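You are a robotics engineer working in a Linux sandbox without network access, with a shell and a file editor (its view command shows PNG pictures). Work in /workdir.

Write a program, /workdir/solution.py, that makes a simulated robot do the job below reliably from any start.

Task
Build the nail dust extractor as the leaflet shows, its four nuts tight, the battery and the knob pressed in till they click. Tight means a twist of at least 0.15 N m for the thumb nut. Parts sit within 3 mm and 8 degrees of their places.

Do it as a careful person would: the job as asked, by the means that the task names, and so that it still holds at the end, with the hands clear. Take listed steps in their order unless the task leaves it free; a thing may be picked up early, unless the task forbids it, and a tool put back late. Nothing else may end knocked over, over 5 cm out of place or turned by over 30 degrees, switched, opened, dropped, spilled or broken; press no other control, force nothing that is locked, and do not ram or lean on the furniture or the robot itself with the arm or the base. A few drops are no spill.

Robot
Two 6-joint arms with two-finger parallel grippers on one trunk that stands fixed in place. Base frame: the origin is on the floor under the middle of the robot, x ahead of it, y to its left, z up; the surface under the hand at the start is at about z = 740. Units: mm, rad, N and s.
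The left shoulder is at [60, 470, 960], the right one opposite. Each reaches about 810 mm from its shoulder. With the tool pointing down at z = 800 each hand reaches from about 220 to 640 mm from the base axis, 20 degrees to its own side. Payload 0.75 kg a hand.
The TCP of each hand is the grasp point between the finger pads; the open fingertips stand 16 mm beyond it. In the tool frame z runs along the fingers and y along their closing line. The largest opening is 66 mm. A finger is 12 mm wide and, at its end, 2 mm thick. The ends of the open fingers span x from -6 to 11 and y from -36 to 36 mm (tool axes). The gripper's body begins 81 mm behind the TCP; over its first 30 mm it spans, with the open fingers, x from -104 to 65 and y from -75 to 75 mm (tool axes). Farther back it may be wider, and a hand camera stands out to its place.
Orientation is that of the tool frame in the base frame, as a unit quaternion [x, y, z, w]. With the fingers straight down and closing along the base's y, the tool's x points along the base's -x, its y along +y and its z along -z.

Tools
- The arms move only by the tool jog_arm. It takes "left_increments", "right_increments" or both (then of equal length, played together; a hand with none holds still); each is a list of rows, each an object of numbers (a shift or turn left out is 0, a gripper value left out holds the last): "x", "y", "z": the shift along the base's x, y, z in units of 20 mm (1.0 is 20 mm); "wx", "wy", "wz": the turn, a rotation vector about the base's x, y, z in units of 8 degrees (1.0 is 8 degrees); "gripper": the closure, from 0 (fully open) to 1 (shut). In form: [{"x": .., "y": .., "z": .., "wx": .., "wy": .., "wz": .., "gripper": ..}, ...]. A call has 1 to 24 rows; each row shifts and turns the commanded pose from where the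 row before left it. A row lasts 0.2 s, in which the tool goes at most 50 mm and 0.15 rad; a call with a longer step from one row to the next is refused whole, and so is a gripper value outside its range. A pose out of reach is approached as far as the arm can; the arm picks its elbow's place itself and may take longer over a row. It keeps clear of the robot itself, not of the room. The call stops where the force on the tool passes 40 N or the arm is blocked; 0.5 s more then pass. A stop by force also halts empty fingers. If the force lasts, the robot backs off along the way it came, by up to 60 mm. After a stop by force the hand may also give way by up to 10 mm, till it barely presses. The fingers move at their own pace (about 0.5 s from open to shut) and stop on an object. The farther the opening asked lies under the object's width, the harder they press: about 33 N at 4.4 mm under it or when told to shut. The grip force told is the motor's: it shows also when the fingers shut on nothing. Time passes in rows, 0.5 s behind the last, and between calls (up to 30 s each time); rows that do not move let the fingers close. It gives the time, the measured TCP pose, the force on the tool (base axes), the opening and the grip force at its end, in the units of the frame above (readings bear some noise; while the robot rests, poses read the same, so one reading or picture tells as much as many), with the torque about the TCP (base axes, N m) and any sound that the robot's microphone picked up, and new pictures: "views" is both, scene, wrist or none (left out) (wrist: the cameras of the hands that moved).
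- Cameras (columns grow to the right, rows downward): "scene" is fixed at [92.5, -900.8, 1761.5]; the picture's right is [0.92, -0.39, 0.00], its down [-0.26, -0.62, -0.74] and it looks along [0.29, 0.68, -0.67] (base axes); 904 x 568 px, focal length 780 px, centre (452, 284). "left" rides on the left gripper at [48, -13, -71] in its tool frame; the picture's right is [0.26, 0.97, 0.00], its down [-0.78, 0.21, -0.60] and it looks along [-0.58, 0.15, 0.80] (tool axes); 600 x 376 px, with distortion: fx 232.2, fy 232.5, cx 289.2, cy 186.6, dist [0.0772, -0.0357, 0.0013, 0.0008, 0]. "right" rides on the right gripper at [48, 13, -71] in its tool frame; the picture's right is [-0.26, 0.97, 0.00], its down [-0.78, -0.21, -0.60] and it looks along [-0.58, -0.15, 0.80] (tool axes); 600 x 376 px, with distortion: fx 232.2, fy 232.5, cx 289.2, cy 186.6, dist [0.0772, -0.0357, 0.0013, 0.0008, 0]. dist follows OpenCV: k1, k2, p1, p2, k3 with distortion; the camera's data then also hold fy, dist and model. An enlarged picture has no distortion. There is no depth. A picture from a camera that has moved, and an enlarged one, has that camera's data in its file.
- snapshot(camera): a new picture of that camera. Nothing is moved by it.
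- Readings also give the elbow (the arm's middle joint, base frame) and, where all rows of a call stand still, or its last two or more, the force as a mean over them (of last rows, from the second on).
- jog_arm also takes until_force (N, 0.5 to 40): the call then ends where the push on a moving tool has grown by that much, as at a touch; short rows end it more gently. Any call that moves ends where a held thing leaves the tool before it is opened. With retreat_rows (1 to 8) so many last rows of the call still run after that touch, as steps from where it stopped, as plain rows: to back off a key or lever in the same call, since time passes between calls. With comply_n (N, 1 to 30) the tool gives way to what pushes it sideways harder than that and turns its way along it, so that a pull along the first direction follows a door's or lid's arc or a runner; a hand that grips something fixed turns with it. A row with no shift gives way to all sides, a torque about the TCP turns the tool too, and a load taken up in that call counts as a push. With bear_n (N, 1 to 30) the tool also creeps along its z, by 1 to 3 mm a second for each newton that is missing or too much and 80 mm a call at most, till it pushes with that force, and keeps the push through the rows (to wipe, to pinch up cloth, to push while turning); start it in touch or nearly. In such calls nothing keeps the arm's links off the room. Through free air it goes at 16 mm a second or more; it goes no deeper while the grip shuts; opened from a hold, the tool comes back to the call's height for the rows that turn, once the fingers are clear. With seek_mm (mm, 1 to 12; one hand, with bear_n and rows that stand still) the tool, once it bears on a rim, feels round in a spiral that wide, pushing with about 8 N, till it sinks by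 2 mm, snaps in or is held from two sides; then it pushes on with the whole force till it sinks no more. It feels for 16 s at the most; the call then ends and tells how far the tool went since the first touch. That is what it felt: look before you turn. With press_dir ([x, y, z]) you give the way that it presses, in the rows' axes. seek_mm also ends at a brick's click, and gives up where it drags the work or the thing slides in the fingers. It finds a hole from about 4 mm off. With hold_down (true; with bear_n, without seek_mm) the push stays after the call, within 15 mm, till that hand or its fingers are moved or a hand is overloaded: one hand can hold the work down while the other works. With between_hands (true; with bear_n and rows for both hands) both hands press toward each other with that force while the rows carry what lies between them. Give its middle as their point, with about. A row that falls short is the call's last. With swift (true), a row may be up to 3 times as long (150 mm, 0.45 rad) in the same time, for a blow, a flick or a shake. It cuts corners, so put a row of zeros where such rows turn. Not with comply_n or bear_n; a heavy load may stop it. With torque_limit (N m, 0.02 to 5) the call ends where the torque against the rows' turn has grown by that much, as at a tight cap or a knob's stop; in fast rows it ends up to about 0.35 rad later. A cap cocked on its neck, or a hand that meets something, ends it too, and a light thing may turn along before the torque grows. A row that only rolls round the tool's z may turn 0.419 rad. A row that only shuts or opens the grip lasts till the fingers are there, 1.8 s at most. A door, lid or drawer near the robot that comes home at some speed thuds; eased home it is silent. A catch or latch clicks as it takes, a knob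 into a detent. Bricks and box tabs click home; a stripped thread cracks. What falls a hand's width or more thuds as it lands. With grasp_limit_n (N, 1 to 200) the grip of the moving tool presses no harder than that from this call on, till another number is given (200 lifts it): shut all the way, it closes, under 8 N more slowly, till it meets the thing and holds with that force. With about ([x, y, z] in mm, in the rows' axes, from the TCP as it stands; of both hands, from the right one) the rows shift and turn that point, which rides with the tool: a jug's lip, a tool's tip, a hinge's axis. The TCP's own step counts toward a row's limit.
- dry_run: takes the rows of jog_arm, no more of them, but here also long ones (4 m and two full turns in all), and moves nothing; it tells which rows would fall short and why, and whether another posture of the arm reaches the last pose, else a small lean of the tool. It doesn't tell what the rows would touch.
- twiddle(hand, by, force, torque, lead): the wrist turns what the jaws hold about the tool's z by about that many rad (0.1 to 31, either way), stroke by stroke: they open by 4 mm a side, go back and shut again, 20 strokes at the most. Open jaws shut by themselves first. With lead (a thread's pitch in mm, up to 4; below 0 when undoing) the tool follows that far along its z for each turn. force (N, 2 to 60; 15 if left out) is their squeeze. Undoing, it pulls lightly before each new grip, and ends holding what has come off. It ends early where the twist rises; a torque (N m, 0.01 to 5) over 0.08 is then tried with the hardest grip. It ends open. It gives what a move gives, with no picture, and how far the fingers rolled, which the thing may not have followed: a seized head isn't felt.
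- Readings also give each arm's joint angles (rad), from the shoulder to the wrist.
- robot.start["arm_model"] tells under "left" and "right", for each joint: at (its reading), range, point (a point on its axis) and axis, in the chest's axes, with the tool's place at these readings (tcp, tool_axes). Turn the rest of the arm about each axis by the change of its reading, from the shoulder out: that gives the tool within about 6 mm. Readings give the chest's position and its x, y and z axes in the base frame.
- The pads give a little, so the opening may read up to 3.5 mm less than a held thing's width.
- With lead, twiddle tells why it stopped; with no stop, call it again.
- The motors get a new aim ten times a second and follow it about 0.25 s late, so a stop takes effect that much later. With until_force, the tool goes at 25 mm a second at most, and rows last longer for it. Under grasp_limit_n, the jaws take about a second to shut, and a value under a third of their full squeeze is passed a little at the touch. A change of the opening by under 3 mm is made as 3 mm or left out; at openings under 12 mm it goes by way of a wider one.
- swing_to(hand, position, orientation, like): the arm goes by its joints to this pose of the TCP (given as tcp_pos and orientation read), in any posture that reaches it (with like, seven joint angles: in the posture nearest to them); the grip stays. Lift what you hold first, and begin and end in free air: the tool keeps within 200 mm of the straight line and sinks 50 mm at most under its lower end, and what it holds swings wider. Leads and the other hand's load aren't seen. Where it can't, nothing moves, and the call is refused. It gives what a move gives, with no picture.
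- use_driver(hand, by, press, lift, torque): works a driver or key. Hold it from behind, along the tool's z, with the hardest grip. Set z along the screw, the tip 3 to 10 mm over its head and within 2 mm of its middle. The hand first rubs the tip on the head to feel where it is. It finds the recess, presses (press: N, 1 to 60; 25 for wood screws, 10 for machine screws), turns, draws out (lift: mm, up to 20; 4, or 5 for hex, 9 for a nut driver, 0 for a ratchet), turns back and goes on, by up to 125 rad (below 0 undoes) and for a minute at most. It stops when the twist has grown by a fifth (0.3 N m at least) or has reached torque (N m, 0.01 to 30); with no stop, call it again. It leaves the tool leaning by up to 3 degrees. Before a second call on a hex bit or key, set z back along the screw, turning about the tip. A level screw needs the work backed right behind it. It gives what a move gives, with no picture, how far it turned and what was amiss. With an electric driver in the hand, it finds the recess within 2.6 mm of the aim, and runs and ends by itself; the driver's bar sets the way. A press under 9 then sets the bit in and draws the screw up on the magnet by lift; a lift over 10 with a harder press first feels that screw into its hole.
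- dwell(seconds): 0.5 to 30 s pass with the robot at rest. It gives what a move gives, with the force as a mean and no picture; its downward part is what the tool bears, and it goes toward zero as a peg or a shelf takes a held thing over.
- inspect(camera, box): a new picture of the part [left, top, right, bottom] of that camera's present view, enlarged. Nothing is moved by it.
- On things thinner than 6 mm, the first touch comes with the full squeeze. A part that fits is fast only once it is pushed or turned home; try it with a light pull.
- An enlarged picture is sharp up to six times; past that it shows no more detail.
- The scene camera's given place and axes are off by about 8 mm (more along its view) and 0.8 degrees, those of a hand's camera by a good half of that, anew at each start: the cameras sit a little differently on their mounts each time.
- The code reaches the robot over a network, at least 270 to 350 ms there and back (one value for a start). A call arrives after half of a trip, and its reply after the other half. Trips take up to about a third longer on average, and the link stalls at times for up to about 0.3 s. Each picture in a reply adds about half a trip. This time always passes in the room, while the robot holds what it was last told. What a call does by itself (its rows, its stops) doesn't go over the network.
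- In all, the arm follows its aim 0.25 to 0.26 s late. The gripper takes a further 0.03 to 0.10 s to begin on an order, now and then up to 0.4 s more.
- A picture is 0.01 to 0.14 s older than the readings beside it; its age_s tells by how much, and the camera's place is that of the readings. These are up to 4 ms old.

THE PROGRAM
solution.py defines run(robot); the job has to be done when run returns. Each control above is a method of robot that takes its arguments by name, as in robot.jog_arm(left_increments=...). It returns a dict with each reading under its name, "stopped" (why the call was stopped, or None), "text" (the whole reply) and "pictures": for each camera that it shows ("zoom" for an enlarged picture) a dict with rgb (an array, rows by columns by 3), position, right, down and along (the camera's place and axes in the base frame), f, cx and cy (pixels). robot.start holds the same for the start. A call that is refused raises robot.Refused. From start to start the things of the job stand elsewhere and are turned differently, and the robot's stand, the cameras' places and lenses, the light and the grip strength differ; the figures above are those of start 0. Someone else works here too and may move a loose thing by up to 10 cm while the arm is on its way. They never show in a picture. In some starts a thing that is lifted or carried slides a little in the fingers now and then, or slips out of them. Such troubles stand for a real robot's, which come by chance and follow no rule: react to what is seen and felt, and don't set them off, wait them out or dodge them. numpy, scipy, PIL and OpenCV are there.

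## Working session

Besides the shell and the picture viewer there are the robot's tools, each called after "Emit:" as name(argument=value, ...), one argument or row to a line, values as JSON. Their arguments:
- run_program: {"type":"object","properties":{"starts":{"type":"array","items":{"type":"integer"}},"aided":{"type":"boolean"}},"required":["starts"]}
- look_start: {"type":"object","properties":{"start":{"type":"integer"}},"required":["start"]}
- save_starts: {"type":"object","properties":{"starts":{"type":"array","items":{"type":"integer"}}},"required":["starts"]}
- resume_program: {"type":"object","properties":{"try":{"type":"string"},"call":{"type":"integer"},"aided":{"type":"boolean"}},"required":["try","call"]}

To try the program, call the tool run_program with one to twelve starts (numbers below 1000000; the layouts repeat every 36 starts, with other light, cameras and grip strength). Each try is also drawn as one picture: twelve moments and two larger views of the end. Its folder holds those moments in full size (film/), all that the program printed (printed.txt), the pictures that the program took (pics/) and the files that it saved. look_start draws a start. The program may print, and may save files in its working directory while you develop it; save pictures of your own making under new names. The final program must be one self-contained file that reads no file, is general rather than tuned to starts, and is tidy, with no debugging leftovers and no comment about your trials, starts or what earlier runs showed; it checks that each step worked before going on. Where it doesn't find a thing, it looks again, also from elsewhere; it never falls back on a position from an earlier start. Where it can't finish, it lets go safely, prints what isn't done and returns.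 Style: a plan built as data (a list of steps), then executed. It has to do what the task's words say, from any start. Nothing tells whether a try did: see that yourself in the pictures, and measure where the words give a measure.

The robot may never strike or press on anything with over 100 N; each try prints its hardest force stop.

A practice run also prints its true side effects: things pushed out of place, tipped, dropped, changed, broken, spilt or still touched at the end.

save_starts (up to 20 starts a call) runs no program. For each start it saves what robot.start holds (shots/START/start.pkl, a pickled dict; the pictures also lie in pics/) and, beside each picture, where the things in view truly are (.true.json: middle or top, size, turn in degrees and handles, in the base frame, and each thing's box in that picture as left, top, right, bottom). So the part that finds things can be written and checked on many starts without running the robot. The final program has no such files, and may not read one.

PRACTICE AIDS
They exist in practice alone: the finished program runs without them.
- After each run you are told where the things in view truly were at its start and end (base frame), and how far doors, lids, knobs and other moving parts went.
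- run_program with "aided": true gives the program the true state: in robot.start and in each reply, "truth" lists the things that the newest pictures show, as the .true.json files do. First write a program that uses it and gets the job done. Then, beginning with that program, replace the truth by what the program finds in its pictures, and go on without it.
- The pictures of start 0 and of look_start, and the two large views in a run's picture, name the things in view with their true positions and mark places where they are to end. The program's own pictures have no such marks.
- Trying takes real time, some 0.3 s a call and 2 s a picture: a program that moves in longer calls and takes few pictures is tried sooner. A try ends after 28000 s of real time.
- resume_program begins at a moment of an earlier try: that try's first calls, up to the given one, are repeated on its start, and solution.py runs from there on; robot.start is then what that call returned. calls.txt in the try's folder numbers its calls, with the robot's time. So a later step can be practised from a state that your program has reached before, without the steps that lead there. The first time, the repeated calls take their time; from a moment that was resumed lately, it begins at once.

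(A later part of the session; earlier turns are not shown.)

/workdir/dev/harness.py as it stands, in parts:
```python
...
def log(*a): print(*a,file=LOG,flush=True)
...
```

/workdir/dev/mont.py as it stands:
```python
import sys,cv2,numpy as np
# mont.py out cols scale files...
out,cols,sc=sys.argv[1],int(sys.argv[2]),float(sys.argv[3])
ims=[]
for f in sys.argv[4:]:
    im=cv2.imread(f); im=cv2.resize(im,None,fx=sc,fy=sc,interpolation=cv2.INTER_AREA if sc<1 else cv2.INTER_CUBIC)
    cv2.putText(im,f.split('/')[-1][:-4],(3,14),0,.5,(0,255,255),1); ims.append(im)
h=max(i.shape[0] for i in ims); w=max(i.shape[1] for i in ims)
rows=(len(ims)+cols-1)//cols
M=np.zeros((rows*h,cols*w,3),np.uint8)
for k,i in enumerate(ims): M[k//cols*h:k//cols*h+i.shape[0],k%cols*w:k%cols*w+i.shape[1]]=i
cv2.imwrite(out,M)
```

```bash
cd /workdir && R=runs/033_start12; python dev/mont.py out/m.png 3 0.8 $R/f_1761.jpg $R/f_1764.jpg $R/f_1782.jpg $R/f_1786.jpg $R/f_1788.jpg $R/f_1819.jpg; grep 'fit' $R/log.txt | sed -n '/battery/p' | head -60 | cut -c1-100 | tail -32
```

```text
   fit battery q0.76 130 [ 3.6 -0.4  6.6 -0.6 -5.6 -0.3]
   fit battery q0.46 132 [ 3.   0.1  0.8 -0.2 -5.8 -1. ]
   fit battery q0.77 131 [-1.7 -0.3  6.1 -0.3  2.3 -0.4]
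   fit battery q0.44 150 [ 0.5  0.3 -4.  -0.3 -0.6  0. ]
   fit battery q0.29 131 [-0.5 -0.3 -1.8  0.2 -0.6  0.1]
   fit battery q0.28 131 [-0.2  0.3 -0.6 -0.1  0.  -0.2]
   fit battery q0.25 127 [ 1.2 -0.1 -0.1  0.1  1.8 -0.3]
   fit battery q0.43 185 [  5.2   1.7  -4.4   4.2 -12.1  -7.1]
   fit battery q0.42 185 [  5.1   1.4  -3.6   4.4 -12.3  -5.9]
   fit battery q0.43 185 [  5.2   4.1  -2.9   6.3 -11.9 -21.9]
   fit battery q0.42 185 [  4.9   8.9  -0.3   5.2 -13.2  -5.8]
   fit battery q0.58 120 [-1.   2.  -3.7 -1.9 -5.1 -3.6]
   fit battery q0.58 120 [-1.   2.  -3.7 -1.8 -5.1 -4.9]
   fit battery q0.53 121 [ -3.3   2.8  -3.8   2.3  -2.1 -18. ]
   fit battery q0.53 120 [-1.9  7.7  5.8 -3.9 -5.1 -3.8]
   fit battery q0.31 174 [ 0.9  3.   6.5 10.8 -4.   6. ]
   fit battery q0.21 181 [ 1.5 -2.1 14.4 -2.1  6.2  3.3]
   fit battery q0.25 181 [ 1.5 -0.4 -0.6 -9.3 -3.6 10.1]
   fit battery q0.50 113 [ 4.  -1.8 10.9 12.1  8.6  1.8]
   fit battery q0.59 120 [-2.4 -0.9  2.8 -0.1 -0.3 -1.3]
   fit battery q0.21 181 [-0.1  0.3 -4.9 -6.4 -5.1 -0.8]
   fit battery q0.62 120 [ 1.8 -7.5  4.5 -4.8 -5.1 10.8]
   fit battery q0.39 111 [ 2.2 -0.8  0.2 -0.   8.8  4.9]
   fit battery q0.48 246 [-0.1 -1.3  6.  -6.1 -2.5 -0.5]
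   fit battery q0.51 246 [ 1.1 -1.7  2.2 -0.   0.   3.6]
   fit battery q0.51 120 [-0.3  0.7 -1.9  0.   0.1 -0.1]
   fit battery q0.59 126 [ 0.5 -0.   0.  -0.  -0.   0.1]
   fit battery q0.48 119 [-0.4  0.5 -1.2 -0.   0.  -0.1]
   fit battery q0.59 126 [ 0.4  0.1 -0.1 -0.   0.   0.1]
   fit battery q0.46 245 [-2.  -3.3  7.2 -1.1 -3.4 -0.4]
   fit battery q0.52 246 [ 2.   0.3 -0.5 -0.   0.   0.9]
   fit battery q0.49 119 [ 0.2  1.1 -2.3 -0.   0.  -0.1]
```

View /workdir/out/m.png

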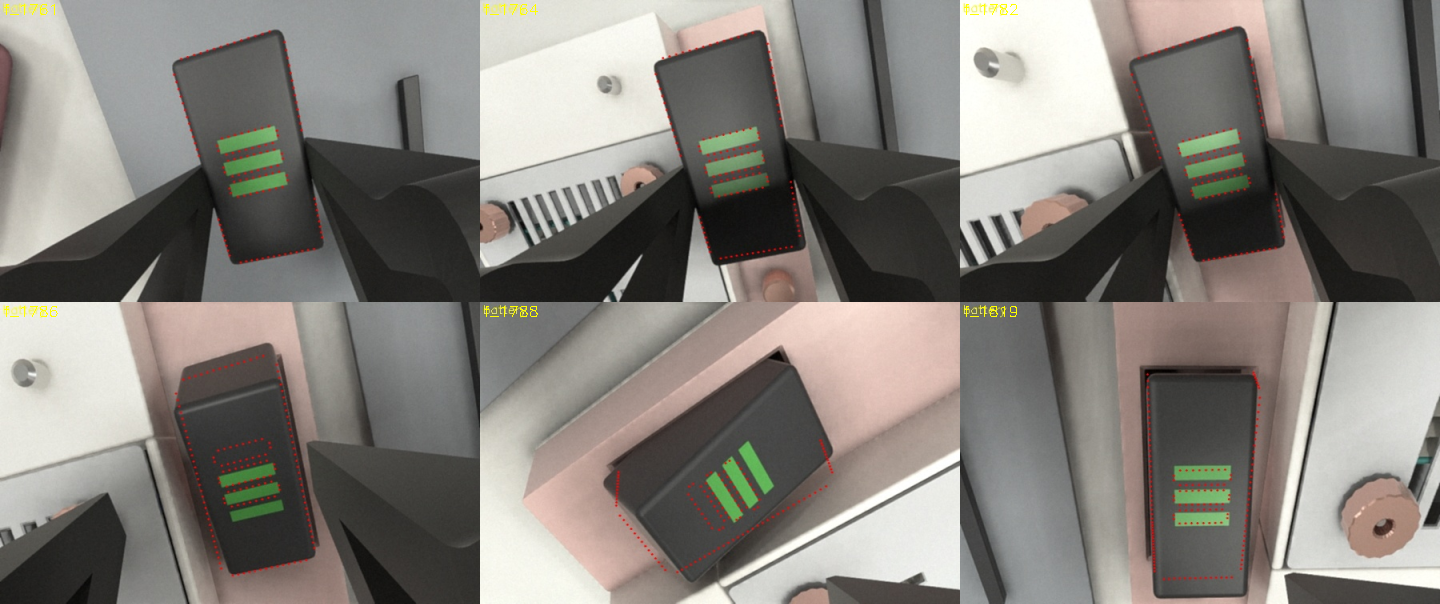

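```bash
cd /workdir && cat > dev/q2.py <<'EOF'
import sys,re,glob,collections
import numpy as np
D=collections.defaultdict(list)
for run in sys.argv[1:]:
  for f in sorted(glob.glob(f'/workdir/runs/{run}_start*/log.txt')):
    kind=None; loads=[]; wig=0
    L=[l for l in open(f) if '  fit' not in l and 'TEXT' not in l]
    for i,l in enumerate(L):
        m=re.match(r'STEP \d+ the (.*) at',l)
        if m: kind=m.group(1); wig=0
        m=re.match(r'   load q(\S+) tilt (\S+)',l)
        if m: loads.append((float(m.group(1)),float(m.group(2))))
        if 'wiggle' in l: wig+=1
        m=re.match(r'   insert (\S+) over (\S+) .*push (\S+)',l)
        if m:
            D[kind].append((f.split('/')[-2][4:],m.group(1)[0],float(m.group(2)),loads[-1][1] if 'load' in L[i-1] else None,loads[-2][1] if 'load' in L[i-1] else loads[-1][1],wig,'S' if L[i+1].startswith('   sighted') else '-')); wig=0
for k,v in D.items():
    ok=[x for x in v if x[1]=='T' and x[6]=='S']
    print(k,len(v),'over',np.percentile([x[2] for x in ok],[0,50,90,100]).round(1),'tilt',np.percentile([x[3] for x in ok],[50,90,100]).round(1),'before',np.percentile([x[4] for x in ok],[50,90,100]).round(1),'wiggled',sum(x[5]>0 for x in v))
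    for x in v:
        if x[1]!='T' or x[6]!='S' or x[5]>0: print('     ',x)
EOF
python dev/q2.py 033 031
```

```text
damper 95 over [-6.6 -2.6 -1.5 -0.5] tilt [0.9 6.  7.9] before [ 0.4  1.2 10.7] wiggled 1
      ('start14', 'T', -2.3, 6.4, 0.4, 1, 'S')
      ('start16', 'T', -2.1, 1.3, 0.2, 0, '-')
      ('start17', 'F', 9.0, None, 0.2, 0, '-')
      ('start18', 'T', -2.8, 1.0, 0.2, 0, '-')
      ('start11', 'F', 6.1, None, 0.3, 0, '-')
      ('start26', 'F', 6.7, None, 0.4, 0, '-')
      ('start4', 'F', -2.0, 9.0, 0.5, 0, '-')
fan 22 over [-0.7 -0.2  0.4  1.7] tilt [0.3 0.6 2.7] before [0.5 0.8 1.6] wiggled 2
      ('start23', 'T', -0.3, 0.2, 0.6, 2, 'S')
      ('start9', 'T', -0.7, 0.1, 0.5, 1, 'S')
      ('start14', 'F', 68.5, None, 0.2, 0, '-')
      ('start2', 'F', 57.4, None, 0.7, 0, '-')
spacer 105 over [-9.9 -2.8 -1.9  1.2] tilt [0.8 5.6 8.1] before [0.4 1.2 9.8] wiggled 6
      ('start12', 'F', -2.0, 8.8, 0.1, 0, '-')
      ('start14', 'F', 1.0, 11.3, 0.3, 1, '-')
      ('start14', 'F', -2.2, 9.3, 0.3, 1, '-')
      ('start14', 'F', 8.9, None, 0.2, 3, '-')
      ('start14', 'T', -0.6, 0.2, 1.6, 1, 'S')
      ('start16', 'T', -2.6, 0.8, 0.0, 1, 'S')
      ('start20', 'F', 0.2, 8.9, 0.4, 1, '-')
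      ('start22', 'F', -4.3, 8.8, 0.0, 0, '-')
      ('start23', 'F', -3.0, 9.3, 0.9, 0, '-')
      ('start23', 'F', -2.1, 9.0, 0.5, 0, '-')
      ('start10', 'F', -2.7, 0.5, 0.3, 0, '-')
      ('start11', 'F', -1.4, 4.4, 0.1, 0, '-')
      ('start11', 'F', 7.5, None, 0.3, 0, '-')
      ('start13', 'F', -2.8, 10.2, 0.5, 0, '-')
      ('start14', 'F', 7.1, None, 0.4, 0, '-')
      ('start26', 'F', -5.3, 8.7, 1.1, 0, '-')
      ('start4', 'F', -3.5, 9.1, 0.3, 0, '-')
      ('start4', 'F', -3.7, 8.5, 8.5, 0, '-')
      ('start6', 'F', -3.3, 9.8, 0.3, 0, '-')
frame 22 over [-1.2 -0.6 -0.   0.3] tilt [0.4 0.7 0.7] before [0.3 0.5 0.7] wiggled 0
cassette 61 over [-0.6  0.8  3.1  4.8] tilt [0.7 1.4 6.8] before [0.5 1.4 4.7] wiggled 0
      ('start11', 'F', 7.1, None, 3.2, 0, '-')
      ('start11', 'F', 7.8, None, 1.4, 0, '-')
      ('start11', 'F', 8.3, None, 0.8, 0, '-')
      ('start11', 'F', 8.6, None, 0.7, 0, '-')
      ('start11', 'F', 12.0, None, 0.8, 0, '-')
      ('start11', 'F', 7.0, None, 2.8, 0, '-')
      ('start11', 'F', 9.8, None, 1.1, 0, '-')
      ('start11', 'F', 9.0, None, 0.6, 0, '-')
      ('start26', 'F', 8.9, None, 1.2, 0, '-')
      ('start26', 'F', 8.6, None, 0.2, 0, '-')
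      ('start6', 'F', 10.0, None, 0.4, 0, '-')
      ('start6', 'F', 8.2, None, 0.6, 0, '-')
      ('start6', 'F', 7.9, None, 8.8, 0, '-')
      ('start6', 'F', 11.9, None, 4.7, 0, '-')
      ('start6', 'F', 11.9, None, 0.5, 0, '-')
      ('start6', 'F', 12.6, None, 1.0, 0, '-')
      ('start8', 'F', 4.4, None, 0.8, 0, '-')
grille 22 over [-0.6  0.5  1.2  1.9] tilt [0.5 0.7 0.8] before [0.8 1.4 1.6] wiggled 4
      ('start16', 'T', 0.1, 0.4, 0.8, 1, 'S')
      ('start17', 'T', 0.6, 0.2, 1.0, 1, 'S')
      ('start19', 'T', 0.6, 0.6, 0.8, 1, 'S')
      ('start3', 'T', 0.8, 0.6, 1.2, 1, 'S')
nut 93 over [-1.5 -0.3  0.3  2.9] tilt [0.6 1.2 7.2] before [ 0.4  0.8 10.8] wiggled 1
      ('start17', 'F', 3.2, 8.9, 0.3, 0, '-')
      ('start17', 'T', 0.2, 6.2, 11.4, 3, '-')
      ('start4', 'F', 5.7, None, 0.7, 0, '-')
      ('start4', 'F', 3.7, None, 1.0, 0, '-')
      ('start8', 'F', 4.5, None, 0.0, 0, '-')
knob 34 over [-2.2 -1.1  0.   0.6] tilt [0.9 1.5 5.4] before [0.5 1.8 9.1] wiggled 3
      ('start17', 'T', -0.0, 4.3, 0.3, 1, 'S')
      ('start19', 'F', 2.8, 11.1, 0.3, 1, '-')
      ('start3', 'F', 1.5, 8.3, 0.3, 1, '-')
      ('start11', 'F', 4.8, None, 0.6, 0, '-')
      ('start4', 'F', 4.5, None, 0.0, 0, '-')
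      ('start4', 'F', 7.1, None, 11.3, 0, '-')
      ('start4', 'F', 6.8, None, 2.9, 0, '-')
      ('start4', 'F', 5.7, None, 3.0, 0, '-')
      ('start4', 'F', 5.2, None, 2.1, 0, '-')
      ('start6', 'F', 5.6, None, 0.4, 0, '-')
      ('start6', 'F', 6.0, None, 1.0, 0, '-')
      ('start6', 'F', 6.9, None, 0.4, 0, '-')
      ('start6', 'F', 6.7, None, 0.1, 0, '-')
      ('start6', 'F', 6.2, None, 0.5, 0, '-')
battery 64 over [-3.7 -2.8 -1.8  0.4] tilt [0.8 1.5 2.4] before [0.3 1.1 1.9] wiggled 5
      ('start12', 'T', 4.0, 6.2, 0.4, 1, '-')
      ('start16', 'T', -3.7, 0.4, 0.1, 1, 'S')
      ('start19', 'T', 0.4, 2.4, 0.3, 2, 'S')
      ('start22', 'T', -1.7, 0.8, 0.4, 3, 'S')
      ('start3', 'T', -3.0, 0.3, 0.2, 3, 'S')
      ('start10', 'F', 7.2, None, 0.7, 0, '-')
      ('start10', 'F', 7.8, None, 0.5, 0, '-')
      ('start10', 'F', 7.8, None, 0.6, 0, '-')
      ('start10', 'T', -2.1, 0.9, 0.7, 0, '-')
      ('start11', 'F', 8.3, None, 0.6, 0, '-')
      ('start11', 'F', 8.2, None, 0.8, 0, '-')
      ('start11', 'F', 8.9, None, 0.6, 0, '-')
      ('start11', 'F', 8.1, None, 0.5, 0, '-')
      ('start13', 'F', 7.1, None, 2.1, 0, '-')
      ('start13', 'F', 5.3, 8.8, 0.2, 0, '-')
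      ('start14', 'T', 4.8, 3.5, 1.1, 0, '-')
      ('start26', 'F', 8.0, None, 1.0, 0, '-')
      ('start26', 'F', 8.7, None, 0.4, 0, '-')
      ('start26', 'F', 8.4, None, 0.7, 0, '-')
      ('start26', 'F', 7.7, None, 0.3, 0, '-')
      ('start26', 'F', 8.8, None, 0.4, 0, '-')
      ('start26', 'F', 8.9, None, 1.8, 0, '-')
      ('start26', 'F', 8.5, None, 1.1, 0, '-')
      ('start26', 'F', 9.0, None, 1.1, 0, '-')
      ('start26', 'F', 9.5, None, 1.0, 0, '-')
      ('start26', 'F', 9.0, None, 0.8, 0, '-')
      ('start26', 'F', 9.2, None, 1.3, 0, '-')
      ('start26', 'F', 7.9, None, 1.3, 0, '-')
      ('start26', 'F', 7.5, None, 2.1, 0, '-')
      ('start26', 'F', 8.8, None, 0.5, 0, '-')
      ('start26', 'F', 8.9, None, 0.6, 0, '-')
      ('start26', 'F', 8.5, None, 0.7, 0, '-')
      ('start26', 'F', 8.8, None, 1.0, 0, '-')
      ('start26', 'F', 8.4, None, 1.0, 0, '-')
      ('start26', 'F', 7.1, None, 2.3, 0, '-')
      ('start26', 'F', 8.7, None, 1.4, 0, '-')
      ('start26', 'F', 7.7, None, 0.9, 0, '-')
      ('start26', 'F', 8.1, None, 0.1, 0, '-')
      ('start26', 'F', 9.0, None, 1.0, 0, '-')
      ('start26', 'F', 8.3, None, 1.6, 0, '-')
      ('start26', 'F', 8.9, None, 2.5, 0, '-')
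      ('start26', 'F', 8.5, None, 0.5, 0, '-')
      ('start4', 'T', -2.3, 0.1, 0.2, 0, '-')
      ('start6', 'F', 6.8, None, 0.3, 0, '-')
      ('start6', 'F', 7.3, None, 0.6, 0, '-')
      ('start6', 'F', 8.0, None, 0.1, 0, '-')
      ('start6', 'F', 7.3, None, 0.8, 0, '-')
      ('start6', 'F', 6.6, None, 0.8, 0, '-')
      ('start6', 'F', 7.4, None, 1.2, 0, '-')
      ('start6', 'T', -2.4, 2.1, 0.5, 0, '-')
      ('start8', 'T', -2.8, 1.2, 0.2, 0, '-')
wrist rest 27 over [-2.2  0.5  1.9  2.2] tilt [0.6 1.9 2.7] before [0.6 1.1 9.4] wiggled 4
      ('start16', 'T', 1.1, 0.4, 0.3, 2, 'S')
      ('start17', 'T', -0.5, 0.1, 0.3, 1, 'S')
      ('start20', 'F', 6.1, None, 0.3, 0, '-')
      ('start22', 'F', 9.5, None, 1.2, 3, '-')
      ('start22', 'T', -2.2, 0.3, 0.8, 2, 'S')
      ('start23', 'F', 11.6, None, 0.5, 0, '-')
      ('start23', 'F', 12.0, None, 0.2, 0, '-')
      ('start23', 'T', 0.1, 0.6, 0.6, 0, '-')
      ('start11', 'F', 7.1, None, 0.2, 0, '-')
      ('start17', 'F', 7.6, None, 0.2, 0, '-')
```

```bash
cd /workdir && R=runs/033_start19; ls $R | grep 'f_17[2-9]\|f_18' | tr '\n' ' '; python dev/mont.py out/m.png 3 0.8 $R/f_1729.jpg $R/f_1756.jpg $R/f_1759.jpg $R/f_1779.jpg $R/f_1823.jpg $R/f_1858.jpg 2>&1 | tail -1; grep -v '  fit\|TEXT' $R/log.txt | grep -n -A3 'TAKE wrist' | head -5; grep -h -A2 'TAKE wrist' runs/03[13]*/log.txt | grep -v '  fit\|^--' | cut -c1-150 | grep -v down | head -70
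```

```text
f_1728.jpg f_1754.jpg f_1756.jpg f_1762.jpg f_1777.jpg f_1779.jpg f_1784.jpg f_1810.jpg f_1821.jpg f_1823.jpg f_1828.jpg f_1856.jpg f_1858.jpg 
480: TAKE wrist rest [ 409.4 -377.6  747.5] tilt 6 right lean 6->0 cost 5.0  [ 386.5 -150.8  748. ] call 1725
481-   down 1735 [ 0.1  0.2  0.9 -0.1  0.4  0.1] push -0.5
482-   gap 45.6 15.8
483-   down 1743 [ 0.9  0.   0.9  0.1  0.3 -0.6] push -1.4
--
 TAKE wrist rest [ 346.4 -340.2  744.4] tilt 0 right lean 0->0 cost 0.5  True call 1969
   gap 45.4 18.4
 TAKE wrist rest [ 418.1 -411.2  745.2] tilt 4 right lean 4->0 cost 4.9  [ 404.1 -149.9  748. ] call 1954
   gap 45.8 19.6
 TAKE wrist rest [ 403.1 -150.6  746.9] tilt 0 left lean 25->25 cost 3.2  True call 1981
   gap 45.8 19.5
 TAKE wrist rest [ 309.7 -136.4  747.8] tilt 0 left lean 20->20 cost 1.5  [510.4 399.5 748. ] call 1514
   gap 45.8 19.4
 TAKE wrist rest [510.7 399.1 749. ] tilt 0 left lean 0->0 cost 0.1  True call 1709
   gap 45.2 19.7
 TAKE wrist rest [ 363.8 -441.6  746.1] tilt 5 right lean 30->35 cost 3.8  True call 1563
   gap 45.8 19.6
 TAKE wrist rest [ 398.4 -465.   745. ] tilt 4 right lean 26->30 cost 3.2  True call 1888
   gap 45.8 17.2
 TAKE wrist rest [ 422.9 -285.2  747.2] tilt 0 right lean 0->0 cost 5.7  [ 436.4 -174.1  748. ] call 1676
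   gap 45.6 18.8
 TAKE wrist rest [ 435.3 -173.9  747. ] tilt 0 left lean 35->35 cost 4.0  True call 1704
   gap 46.2 19.3
 TAKE wrist rest [ 399.  -338.9  747.3] tilt 0 right lean 40->40 cost 4.6  True call 2422
   TEXT 2423 ['stops so far: 1, the hardest at 40 N']
   TEXT 2424 ['stops so far: 1, the hardest at 40 N']
 TAKE wrist rest [ 339.5 -295.3  747.8] tilt 0 right lean 0->0 cost 3.5  [ 356.7 -129.4  748. ] call 1763
   gap 45.6 17.9
 TAKE wrist rest [ 354.9 -127.1  746.6] tilt 0 left lean 20->20 cost 1.8  True call 1791
   gap 45.8 17.7
 TAKE wrist rest [ 360.4 -318.2  747.6] tilt 0 right lean 30->30 cost 3.4  True call 1909
   gap 45.8 19.7
 TAKE wrist rest [ 338.3 -240.8  747.5] tilt 0 right lean 0->0 cost 2.3  [337.9 -56.5 748. ] call 1553
   gap 45.2 18.7
 TAKE wrist rest [336.4 -57.5 746.3] tilt 0 left lean 10->10 cost 0.7  True call 1583
   gap 45.5 20.3
 TAKE wrist rest [ 443.7 -493.4  738. ] tilt 0 right lean 0->0 cost 6.1  [ 384.3 -189.6  748. ] call 1850
 TAKE wrist rest [ 386.3 -190.1  747.3] tilt 0 left lean 35->35 cost 4.5  True call 1882
 TAKE wrist rest [ 363.2 -441.7  745.6] tilt 6 right lean 30->35 cost 3.7  True call 1669
 TAKE wrist rest [ 388.8 -295.8  748.8] tilt 0 right lean 40->40 cost 6.2  True call 1670
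 TAKE wrist rest [ 391.5 -296.5  747.7] tilt 0 right lean 45->45 cost 6.6  True call 1735
 TAKE wrist rest [ 398.1 -464.8  745. ] tilt 4 right lean 21->25 cost 3.1  True call 1654
 TAKE wrist rest [ 371.  -350.9  745.7] tilt 0 right lean 30->30 cost 3.6  True call 1631
 TAKE wrist rest [ 409.4 -377.6  747.5] tilt 6 right lean 6->0 cost 5.0  [ 386.5 -150.8  748. ] call 1725
 TAKE wrist rest [ 386.6 -149.8  747.8] tilt 0 left lean 30->30 cost 3.3  True call 1756
 TAKE wrist rest [ 371.3 -154.7  771.1] tilt 90 right lean 45->45 cost 9.2  [ 386.5 -140.8  824. ] call 1779
 TAKE wrist rest [388.1 -63.8 812.8] tilt 149 left lean 19->40 cost 7.8  [401.5 199.2 816. ] call 1823
 TAKE wrist rest [417.9 205.2 815.6] tilt 90 left lean 0->0 cost 6.4  [599.5 331.7 824. ] call 1858
 TROUBLE there is no free way for the left hand call 1859
 RECOVER call 1859
 TAKE wrist rest [417.9 205.2 815.6] tilt 90 left lean 0->0 cost 6.4  [599.5 331.7 824. ] call 1866
 TROUBLE there is no free way for the left hand call 1867
 RECOVER call 1867
 TAKE wrist rest [417.9 205.2 815.6] tilt 90 left lean 0->0 cost 6.4  [599.5 331.7 824. ] call 1872
 TROUBLE there is no free way for the left hand call 1873
 RECOVER call 1873
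 TAKE wrist rest [417.9 205.2 815.6] tilt 90 left lean 0->0 cost 6.4  [599.5 331.7 824. ] call 1878
 TROUBLE there is no free way for the left hand call 1879
 RECOVER call 1879
 TAKE wrist rest [417.9 205.2 815.6] tilt 90 left lean 0->0 cost 6.4  [599.5 331.7 824. ] call 1884
 TROUBLE there is no free way for the left hand call 1885
 TROUBLE the wrist rest at 105, 0 failed 6 times call 1885
 TAKE wrist rest [ 363.3 -446.1  746.3] tilt 7 right lean 29->25 cost 3.2  True call 1514
 TAKE wrist rest [ 386.3 -233.6  746.6] tilt 0 right lean 0->0 cost 2.9  [443.1 -39.8 748. ] call 1709
 TAKE wrist rest [442.7 -40.3 748. ] tilt 0 left lean 15->15 cost 1.2  True call 1740
 TAKE wrist rest [ 342.6 -238.8  748.4] tilt 0 right lean 0->0 cost 2.4  [341.1 -77.4 748. ] call 1696
 TAKE wrist rest [342.9 -75.4 746.3] tilt 0 left lean 15->15 cost 0.9  True call 1727
 TROUBLE something is in the way of the left hand call 1734
 TAKE wrist rest [340.1 -76.4 746.4] tilt 0 left lean 20->20 cost 2.3  True call 1739
 TAKE wrist rest [ 371.5 -372.4  747.5] tilt 0 right lean 0->0 cost 5.2  [ 394.5 -164.7  748. ] call 2082
 TAKE wrist rest [ 393.3 -163.5  747.8] tilt 0 left lean 30->30 cost 3.5  True call 2112
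 TAKE wrist rest [ 365.2 -249.9  746.1] tilt 0 right lean 0->0 cost 3.1  [ 334.7 -120.7  748. ] call 1665
 TAKE wrist rest [ 335.2 -121.1  746.4] tilt 0 left lean 20->20 cost 1.5  True call 1695
 TAKE wrist rest [ 344.6 -281.8  747.4] tilt 0 right lean 0->0 cost 2.3  [340.5 -71.8 748. ] call 1682
 TAKE wrist rest [339.4 -71.8 748. ] tilt 0 left lean 10->10 cost 0.7  True call 1713
```

```bash
cd /workdir && R=runs/033_start19; python dev/mont.py out/m.png 3 0.8 $R/f_1728.jpg $R/f_1756.jpg $R/f_1762.jpg $R/f_1777.jpg $R/f_1779.jpg $R/f_1784.jpg $R/f_1810.jpg $R/f_1823.jpg $R/f_1858.jpg 2>&1 | tail -1; grep -n 'TEXT 17[5-9]\|STOP' $R/log.txt | tail -5 | cut -c1-250; sed -n '/TAKE wrist rest . 386.6/,/RECOVER/p' $R/log.txt | cut -c1-200 | head -20
```

```text
 TAKE wrist rest [ 386.6 -149.8  747.8] tilt 0 left lean 30->30 cost 3.3  True call 1756
   fit wrist rest q0.92 108 [-0.6 -0.2 -0.3 -0.1  0.  -0.1]
   down 1768 [ 0.6  0.   1.4 -2.2  1.8  0.1] push 0.5
 TROUBLE the wrist rest isn't between the fingers call 1769
 RECOVER call 1769
```

View /workdir/out/m.png

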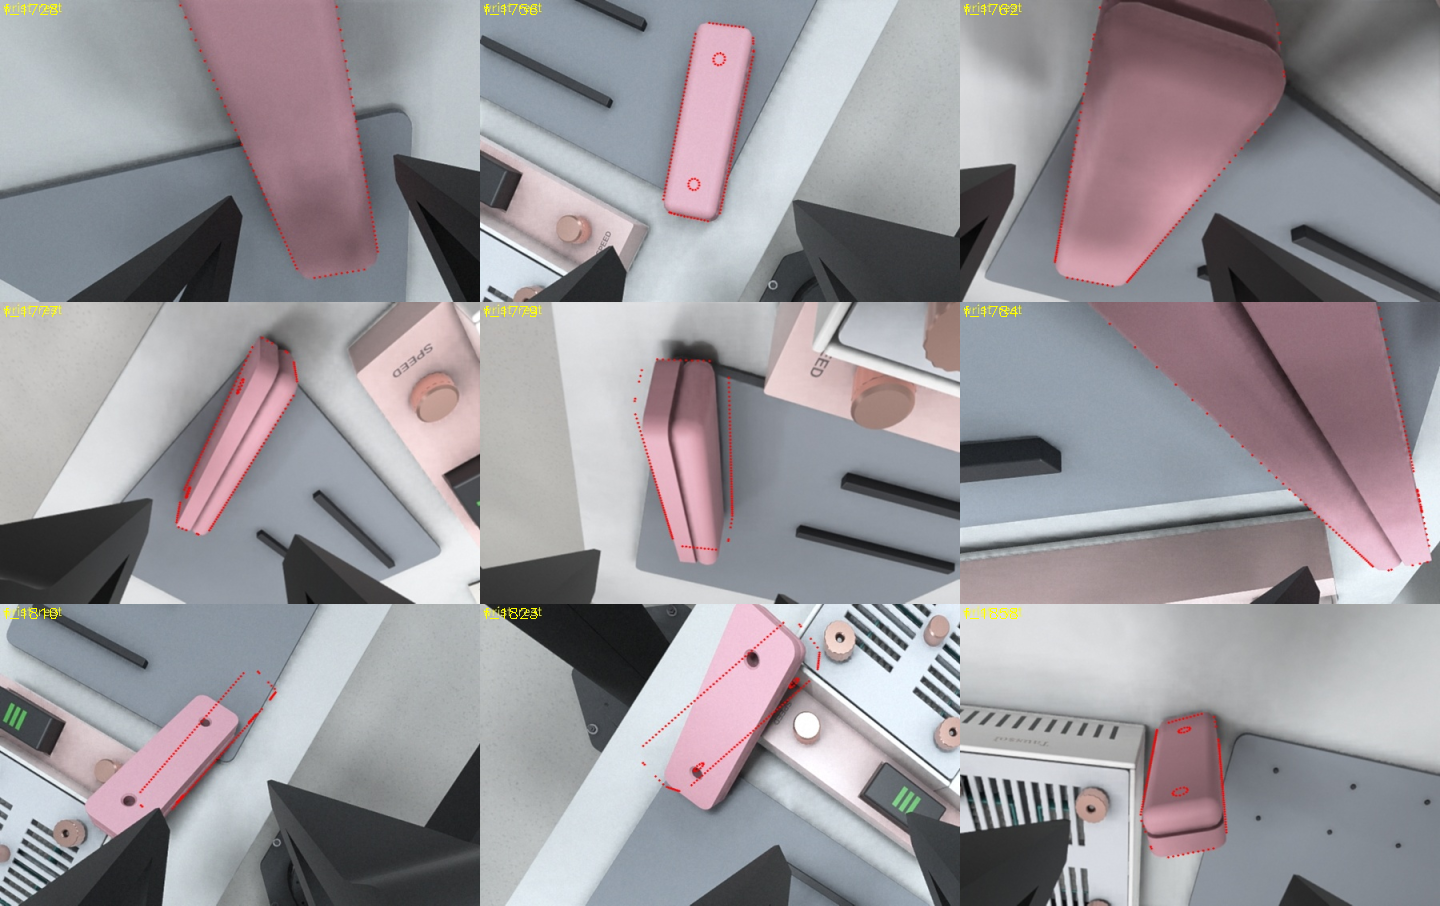

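```bash
cd /workdir && F() { grep -v '  fit\|TEXT\|  dip\|  turn' runs/033_start$1/log.txt | sed -n "/STEP $2 /,/STEP $(($2+1)) /p" | cut -c1-170; }; echo == 23; F 23 3; echo == 21; F 21 12; echo == 22; F 22 19
```

```text
== 23
STEP 3 the damper at -52, -52 call 484 real 765 cpu 110
 TAKE damper [441.5 470.3 747. ] tilt 92 left lean 30->36 cost 3.2  [444.5 310.3 748. ] call 484
   down 494 [-0.7 -0.3 -0.3 -0.1 -0.3 -0.1] push 0.9
   gap 14.4 12.0
   down 503 [-1.3  0.1 -0.9  0.  -0.3  0. ] push 1.0
 TROUBLE the damper  call 511
 EX 515 [447.8 309.6 753.9] ['damper'] ('damper', array([443. , 307.8, 755.3]), 'tilt 93')
 TAKE damper [443.  307.8 755.3] tilt 93 left lean 30->37 cost 4.1  [444.5 310.3 748. ] call 515
   down 524 [-0.3 -0.3  0.3 -0.2 -0.3 -0.2] push 1.7
   gap 14.4 11.7
   down 533 [-0.3 -0.   0.2 -0.1 -0.4 -0.1] push -0.2
 TROUBLE the damper  call 540
 EX 544 [444.4 310.7 753.2] ['damper'] ('damper', array([447.8, 306.9, 747.9]), 'tilt 0')
 TAKE damper [447.8 306.9 747.9] tilt 0 left lean 5->5 cost 0.3  True call 544
 TROUBLE something is in the way of the left hand call 553
 RECOVER call 553
 TAKE damper [447.7 306.7 748.2] tilt 0 left lean 5->5 cost 0.7  True call 556
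 TROUBLE something is in the way of the left hand call 564
 RECOVER call 564
 TAKE damper [447.6 306.9 748.3] tilt 0 left lean 5->5 cost 1.6  True call 567
 TROUBLE something is in the way of the left hand call 575
 RECOVER call 575
 TAKE damper [447.6 306.7 748.3] tilt 0 left lean 5->5 cost 2.1  True call 578
 TROUBLE something is in the way of the left hand call 586
 RECOVER call 586
 TAKE damper [447.4 306.7 748.3] tilt 0 left lean 5->5 cost 2.6  True call 589
   down 598 [-0.5 -0.4 -0.5  0.4  0.2  0.4] push -0.3
   gap 14.0 12.6
   load q0.86 tilt 0.7
   load q0.85 tilt 0.3
   housing q0.74 401 [ 0.5  0.2 -0.   0.   0.   0. ]
   down 614 [-0.1  0.7  3.2  0.2  0.   0. ] push -1.1
   load q0.83 tilt 0.4
   insert True over -2.5 err [ 0.2  0.8 -0.6  0.3 -0.   0.1] push 0.7 call 622
   sighted q0.86 43 [ 0.   0.2 -0.9 -0.1 -0.  -0. ] call 626
CK 04 call 626 t 1345.2
STEP 4 the fan at 0, 0 call 626 real 880 cpu 121
== 21
STEP 12 the grille at 0, 0 call 781 real 1120 cpu 170
 TAKE battery [ 521.3 -187.4  747.7] tilt 0 right lean 0->0 cost 1.7  [368.1  10.2 740. ] call 783
   down 796 [-0.6 -0.2  3.2 -0.3  0.4 -0.1] push -0.7
   gap 33.5 33.1
   down 806 [ 1.5  1.4  3.4  0.1  0.2 -0.2] push -2.2
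 TROUBLE the battery  call 815
 EX 819 [367.9   9.9 747. ] ['battery'] ('battery', array([368.1,  10.6, 740. ]), 'tilt 0')
 TROUBLE the grille can't be got to its place call 819
 RECOVER call 819
 EX 829 [592.5 -79.3 760.4] ['grille'] ('grille', array([593.6, -79.7, 756.7]), 'tilt 0')
 TAKE nut [376.   63.9 740.2] tilt 0 left lean 20->20 cost 3.1  [618.1 360.2 748. ] call 829
   down 838 [ 0.5 -0.5 -0.   0.3  0.6  0.2] push 0.9
   gap 20.5 12.8
   down 847 [ 0.2 -0.3 -1.2  0.5  0.6  0.2] push -0.6
 TROUBLE the nut  call 856
 EX 860 [616.8 360.4 754.2] ['nut'] ('nut', array([616.5, 360.8, 749.1]), 'tilt 0')
 TAKE battery [368.1  10.6 740. ] tilt 0 left lean 0->0 cost 0.0  [518.1 435.2 748. ] call 860
   down 870 [ 0.3  0.4  0.9  0.5  0.6 -0.1] push -0.6
   gap 33.5 33.0
   down 880 [ 0.9  1.3  0.4  0.8  0.4 -0.1] push -0.2
 TROUBLE the battery  call 888
 EX 892 [517.6 434.7 755.5] ['battery'] ('battery', array([517.5, 434.5, 748.9]), 'tilt 0')
 POKE left lean 0
   down 900 [-0.3 -1.2  0.7  0.1  1.1  0.1] push 0.5
 PULL [-100.    0.    0.] gap 4.0 call 901
   MOVE_HOUSING q0.67 [-100.    0.    0.    0.    0.    0.]
   MOVE_HOUSING q0.78 [ 1.2  1.2 -0.3  0.   0.   1.1]
 TAKE grille [593.6 -79.7 756.7] tilt 0 right lean 45->45 cost 6.1  True call 916
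   down 929 [ 0.7 -0.1  0.8 -0.  -0.1 -0.2] push 1.1
   gap 14.9 33.2
   load q0.81 tilt 0.4
   load q0.81 tilt 0.5
   housing q0.00 0 [0. 0. 0. 0. 0. 0.]
   down 945 [-0.   0.4  2.2 -0.2  0.3 -0.1] push -2.0
   load q0.88 tilt 0.4
   insert True over 0.5 err [-0.4 -2.1 -9.9 -1.1  0.5 -0.1] push 6.4 call 954
   sighted q0.88 696 [ 0.8  0.5  0.9  0.6 -0.1  0.2] call 958
CK 13 call 958 t 1874.2
STEP 13 the nut at 52, 52 call 958 real 1410 cpu 234
== 22
STEP 19 the wrist rest at 105, 0 call 1694 real 3017 cpu 170
 TAKE wrist rest [ 342.6 -238.8  748.4] tilt 0 right lean 0->0 cost 2.4  [341.1 -77.4 748. ] call 1696
   down 1706 [-0.5 -0.3 -0.3 -0.6  0.2  0.2] push 1.3
   gap 45.8 18.0
   down 1714 [ 0.3  0.1 -0.  -0.1  0.4 -0.1] push -0.5
 TROUBLE the wrist rest  call 1723
 EX 1727 [342.  -76.4 754.3] ['wrist rest'] ('wrist rest', array([342.9, -75.4, 746.3]), 'tilt 0')
 TAKE wrist rest [342.9 -75.4 746.3] tilt 0 left lean 15->15 cost 0.9  True call 1727
 TROUBLE something is in the way of the left hand call 1734
 RECOVER call 1734
 TAKE wrist rest [340.1 -76.4 746.4] tilt 0 left lean 20->20 cost 2.3  True call 1739
   down 1754 [-0.   1.1 -2.3  1.5 -0.2  0.5] push 1.3
   gap 45.8 19.5
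   load q0.82 tilt 0.1
   load q0.83 tilt 1.2
   housing q0.67 19 [ 0. -0.  0.  0.  0.  0.]
   down 1768 [-0.2  0.   2.1  0.5  0.  -0.1] push -4.3
   wiggle 2 z 848.0 err [ -2.5   2.3 -13.1   1.    1.2   0.8] push 6.6
   wiggle 3.5 z 848.0 err [ -6.6   4.8 -21.    1.9   1.7  -0.1] push 9.1
   wiggle 5 z 847.4 err [ -7.9   6.5 -20.7   2.5   2.2  -0.4] push 7.5
   insert False over 9.5 err [ -6.9   8.4 -20.2   2.5   2.3  -0.2] push 4.3 call 1780
   load q0.78 tilt 0.8
   housing q0.65 52 [0. 0. 0. 0. 0. 0.]
   down 1789 [-0.2 -0.2  0.2 -0.   0.3  0. ] push -0.2
   wiggle 2 z 844.2 err [-0.1  0.3 -9.9  0.5  0.3  0.4] push 9.5
   wiggle 3.5 z 843.7 err [ 0.   0.9 -9.4  0.7  0.3  0.4] push 10.5
   load q0.80 tilt 0.3
   insert True over -2.2 err [ 0.7  0.8 -0.2  0.1  0.1  0.5] push 0.9 call 1798
   sighted q0.90 82 [ 1.   0.1 -0.7 -0.1  0.3 -0. ] call 1802
CK 20 call 1802 t 3408.8
END real 3192 cpu 176
```

```bash
cd /workdir && F() { grep -v '  fit\|TEXT\|  dip\|  turn' runs/033_start$1/log.txt | sed -n "/STEP $2 /,/STEP $(($2+1)) /p" | cut -c1-170; }; echo == 14; F 14 6; echo == 16; F 16 19; echo == 17; F 17 16
```

```text
== 14
STEP 6 the spacer at 52, -52 call 477 real 734 cpu 91
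 TAKE spacer [322.9 284.2 749. ] tilt 0 left lean 25->25 cost 1.6  True call 477
   down 487 [ 0.4 -0.5  0.2  0.4 -0.4  0.2] push 1.0
   gap 10.9 15.0
   load q0.72 tilt 0.2
   load q0.81 tilt 0.3
   housing q0.67 202 [-0.6 -0.1  0.1 -0.  -0.   0. ]
   down 503 [-0.4  0.4  3.6  0.1 -0.3 -0.2] push -1.9
   wiggle 2 z 845.9 err [-2.1  1.7 -9.2  0.7  0.1 -0.2] push 6.6
   load q0.53 tilt 11.3
   insert False over 1.0 err [-1.8  1.1 -8.9  0.3  0.2 -0.1] push 6.4 call 512
   load q0.60 tilt 7.2
   housing q0.68 204 [-0.2 -0.  -0.1  0.1 -0.  -0. ]
 TROUBLE the way is out of the left arm's reach call 520
 RECOVER call 520
   down 528 [ 2.1 -0.5  0.3 -0.4 -0.7  0.2] push 1.4
 TROUBLE the spacer  call 537
   NOT SIGHTED q0.25 38 [-0.9  0.9 -4.4  0.  -0.   0. ] call 541
 EX 545 [319.9 285.6 754.1] ['spacer'] ('spacer', array([321.5, 287.6, 749. ]), 'tilt 0')
 TAKE spacer [380.9 367.4 749.5] tilt 0 left lean 25->25 cost 1.6  True call 545
   down 556 [ 0.7  0.   1.1 -0.1 -0.5 -0.1] push 1.3
   gap 11.1 15.1
   load q0.73 tilt 0.6
   load q0.81 tilt 0.3
   housing q0.69 201 [-0.4 -0.1  0.2 -0.  -0.   0. ]
   down 570 [ 0.3  0.3  3.8 -0.5 -0.3  0.4] push 1.2
   load q0.68 tilt 0.2
   insert True over -3.8 err [-1.   0.5 -4.2 -0.   0.1  0.4] push 3.5 call 578
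   sighted q0.89 59 [ 0.3 -0.1  0.2 -0.1 -0.   0. ] call 582
CK 07 call 582 t 1117.1
STEP 7 the spacer at -52, 52 call 582 real 855 cpu 94
== 16
STEP 19 the wrist rest at 105, 0 call 1668 real 2929 cpu 133
   MOVE_HOUSING q0.63 [ 2.2  0.7 -1.3  0.1  0.1 -0.6]
 TAKE wrist rest [ 388.8 -295.8  748.8] tilt 0 right lean 40->40 cost 6.2  True call 1670
   down 1683 [-0.   0.2 -1.9  0.3 -0.4  0.1] push -2.3
   gap 45.8 19.8
   load q0.81 tilt 0.2
   load q0.74 tilt 0.4
   housing q0.62 118 [-1.1  2.1 -0.1  0.  -0.   0.4]
   down 1700 [-0.   0.2  1.6  0.6  0.8 -0.2] push -0.9
   wiggle 2 z 846.5 err [ 0.7 -1.4 -7.5 -0.1  0.8 -0. ] push 6.2
 TROUBLE the way is out of the right arm's reach call 1707
 RECOVER call 1707
   down 1715 [-0.9 -0.2 -1.3 -0.2  0.9 -0.1] push 0.1
 TROUBLE the wrist rest  call 1724
   MOVE_HOUSING q0.70 [-2.5 -0.8 -0.   0.   0.   0.5]
   NOT SIGHTED q0.00 65 [-0. -0. -0.  0.  0. -0.] call 1729
 EX 1735 [ 390.1 -295.5  754.2] ['wrist rest'] ('wrist rest', array([ 391.5, -296.5,  747.7]), 'tilt 0')
 TAKE wrist rest [ 391.5 -296.5  747.7] tilt 0 right lean 45->45 cost 6.6  True call 1735
   down 1747 [ 0.5  0.5 -1.3  0.6  0.4  0.2] push -0.2
   gap 45.8 19.7
   load q0.77 tilt 0.4
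   load q0.81 tilt 0.3
   housing q0.53 53 [-0. -0.  0.  0.  0.  0.]
   down 1767 [ 0.8 -0.3  0.1  0.2 -0.6 -0.1] push 6.1
   wiggle 2 z 852.2 err [ 0.8 -0.3  0.1  0.2 -0.6 -0.1] push 6.1
   load q0.82 tilt 0.4
   insert True over 1.1 err [ -1.6  -3.8 -17.4  -1.1   0.3   0.2] push 8.7 call 1779
   sighted q0.90 110 [-0.3  1.1  0.9  0.3  0.2 -0. ] call 1783
CK 20 call 1783 t 3360.2
END real 3110 cpu 142
== 17
STEP 16 the nut at -52, -52 call 1289 real 2319 cpu 125
 TAKE nut [ 636.9 -103.   740.4] tilt 0 right lean 30->30 cost 2.1  True call 1289
   down 1305 [0.5 0.5 1.5 0.1 0.  0.1] push 0.0
   gap 20.6 12.6
   load q0.79 tilt 0.8
   load q0.71 tilt 0.3
   housing q0.61 164 [ 0.7 -0.8  0.3  0.  -0.  -0. ]
   down 1319 [ 0.4 -0.2  1.7 -0.3  0.   0.1] push -1.1
   load q0.69 tilt 8.9
   insert False over 3.2 err [ 0.9 -4.1 -9.8 -1.5  0.4  0. ] push 8.0 call 1326
   load q0.80 tilt 11.4
   housing q0.56 135 [-0.8 -0.2  0.2 -0.  -0.   0.8]
   down 1337 [ 0.3 -0.   1.6 -0.1  0.2  0.1] push -0.4
   wiggle 2 z 849.8 err [-0.4 -1.3 -5.2 -0.5  0.5  0.5] push 6.1
   wiggle 3.5 z 849.1 err [-1.3 -3.4 -7.  -1.1  0.9  0.5] push 6.2
   wiggle 5 z 848.2 err [-1.  -4.1 -8.6 -1.1  0.8  0.2] push 6.7
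   load q0.78 tilt 6.2
   insert True over 0.2 err [-0.5 -5.1 -9.  -1.3  0.7  0.2] push 7.3 call 1349
   NOT SIGHTED q0.26 144 [ 1.5  0.1 -0.4  0.3 -0.  -0. ] call 1353
   NOT SIGHTED q0.34 144 [ 1.8  1.2  6.3  0.5  0.  -0. ] call 1355
 TROUBLE the nut doesn't show in its seat call 1355
 RECOVER call 1355
   MOVE_HOUSING q0.66 [-1.7 -3.6  0.1  0.1 -0.   1.2]
   NOT SIGHTED q0.18 144 [ 0.8  2.   1.7 -0.8  0.2  0. ] call 1360
   NOT SIGHTED q0.15 144 [ 0.4  1.9  3.5 -0.4  0.  -0. ] call 1362
 EX 1366 [356.1 -13.1 834.5] ['nut'] ('nut', array([358. ,  -9.3, 821.3]), 'tilt 25')
 TAKE nut [358.   -9.3 821.3] tilt 25 right lean 5->20 cost 0.8  True call 1366
   down 1375 [-0.5  0.3  1.   0.2  0.1  0.1] push 0.4
   gap 21.3 13.2
   load q0.81 tilt 24.6
   load q0.70 tilt 0.8
   housing q0.63 351 [ 0.1  0.4 -0.   0.   0.  -0.2]
   down 1388 [ 0.2 -0.4  1.7 -0.5 -0.1 -0.1] push -0.5
   load q0.74 tilt 1.6
   insert True over -0.4 err [-1.5 -3.3 -8.8 -1.3  0.7  0.3] push 9.0 call 1397
   sighted q0.73 144 [-0.2 -0.   0.5 -0.2 -0.2 -0. ] call 1401
 STROKE left 23 lean 0 D 571
   sighted q0.67 144 [-0.1  0.5 -0.   0.1  0.1 -0. ] call 1406
   sighted q0.71 144 [-0.3  1.2 -0.1 -0.3 -0.1 -0. ] call 1428
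   sighted q0.71 144 [-0.6  0.8  0.2 -0.2 -0.1 -0. ] call 1450
   sighted q0.70 144 [-0.9  0.6  0.3 -0.2 -0.1 -0. ] call 1471
   sighted q0.72 144 [-0.2  0.9  0.  -0.1  0.   0. ] call 1483
   sighted q0.71 144 [-0.1 -0.2 -0.3 -0.3 -0.2 -0. ] call 1499
   sighted q0.72 144 [-1.4  1.8  0.3 -0.4 -0.3  0. ] call 1516
   sighted q0.72 144 [-0.9  1.3  0.1 -0.3  0.  -0. ] call 1532
   MOVE_HOUSING q0.70 [-3.1  5.1  0.1 -0.   0.  -2.3]
CK 17 call 1541 t 3051.8
STEP 17 the knob at -42, -108 call 1541 real 2902 cpu 133
```

```bash
cd /workdir && R=runs/033_start23; ls $R | grep 'f_05[0-9]' | tr '\n' ' '; R2=runs/033_start22; ls $R2 | grep 'f_17[2-4]' | tr '\n' ' '; cat dev/off.py; cat dev/r6.py | head -30
```

```text
f_0513.jpg f_0515.jpg f_0518.jpg f_0542.jpg f_0544.jpg f_0548.jpg f_0559.jpg f_0570.jpg f_0581.jpg f_0592.jpg f_1725.jpg f_1727.jpg f_1733.jpg f_1743.jpg import os; os.chdir('/workdir/out')
exec(open('/workdir/dev/ld.py').read())
exec(open('/workdir/dev/harness.py').read())
class _R: start=None
PX=Proxy(_R())
def ck(run,tag): return restore(PX,f'/workdir/runs/{run}/ck_{tag}.pkl')
import json
def pic(path):
    d=json.load(open(path+'.json')); d['rgb']=cv2.imread(path+'.png')[...,::-1].copy(); return d
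def views_of(run,w,lo,hi,zoom=False):
    out=[]
    calls={int(l.split()[0]):l.split()[3] for l in open(f'/workdir/runs/{run}/calls.txt')}
    for f in sorted(glob.glob(f'/workdir/runs/{run}/pics/*.json'),key=lambda f:int(f.split('/')[-1].split('_')[0])):
        n,side=f.split('/')[-1][:-5].split('_')[:2]; n=int(n)
        if lo<=n<=hi and side!='scene' and ('zoom' in f)==zoom:
            d=pic(f[:-5]); arm=min(w.bench.arms,key=lambda a:(a.side not in f,a.chain.solve(camera_pose(d)@inverse(a.nominal_mount)) is None,np.linalg.norm(a.chain.wrist(camera_pose(d)@inverse(a.nominal_mount)))))
            v=arm.view_of(d); v.n=n; out.append(v)
    return out
exec(open('/workdir/dev/off.py').read())
np.set_printoptions(suppress=True,precision=1,linewidth=220)
run=sys.argv[1]; rec=pickle.load(open(f'/workdir/runs/{run}/rec.pkl','rb')); w=ck(run,'00'); A={a.side:a for a in w.bench.arms}; n=0
for k,(side,cmd,q,F,way,aim) in enumerate(rec):
    if q is None or side[0]!=sys.argv[2]: continue
    a=A[side]; T=a.chain.forward(q+a.offsets); G=a.chain.forward(aim+a.offsets); tip=carry(G,FINGERTIP)
    if np.linalg.norm(tip-eval(sys.argv[3]))<float(sys.argv[4]):
        n+=1
        if int(sys.argv[5])<=n<int(sys.argv[6]): print(k,tip,'e',twist_between(T,G,tip)*DEG,'F',F[:3],'q',(aim*100).round().astype(int),'c-a',((cmd-aim)*1000).round().astype(int),'q-c',((q-cmd)*1000).round().astype(int))
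```

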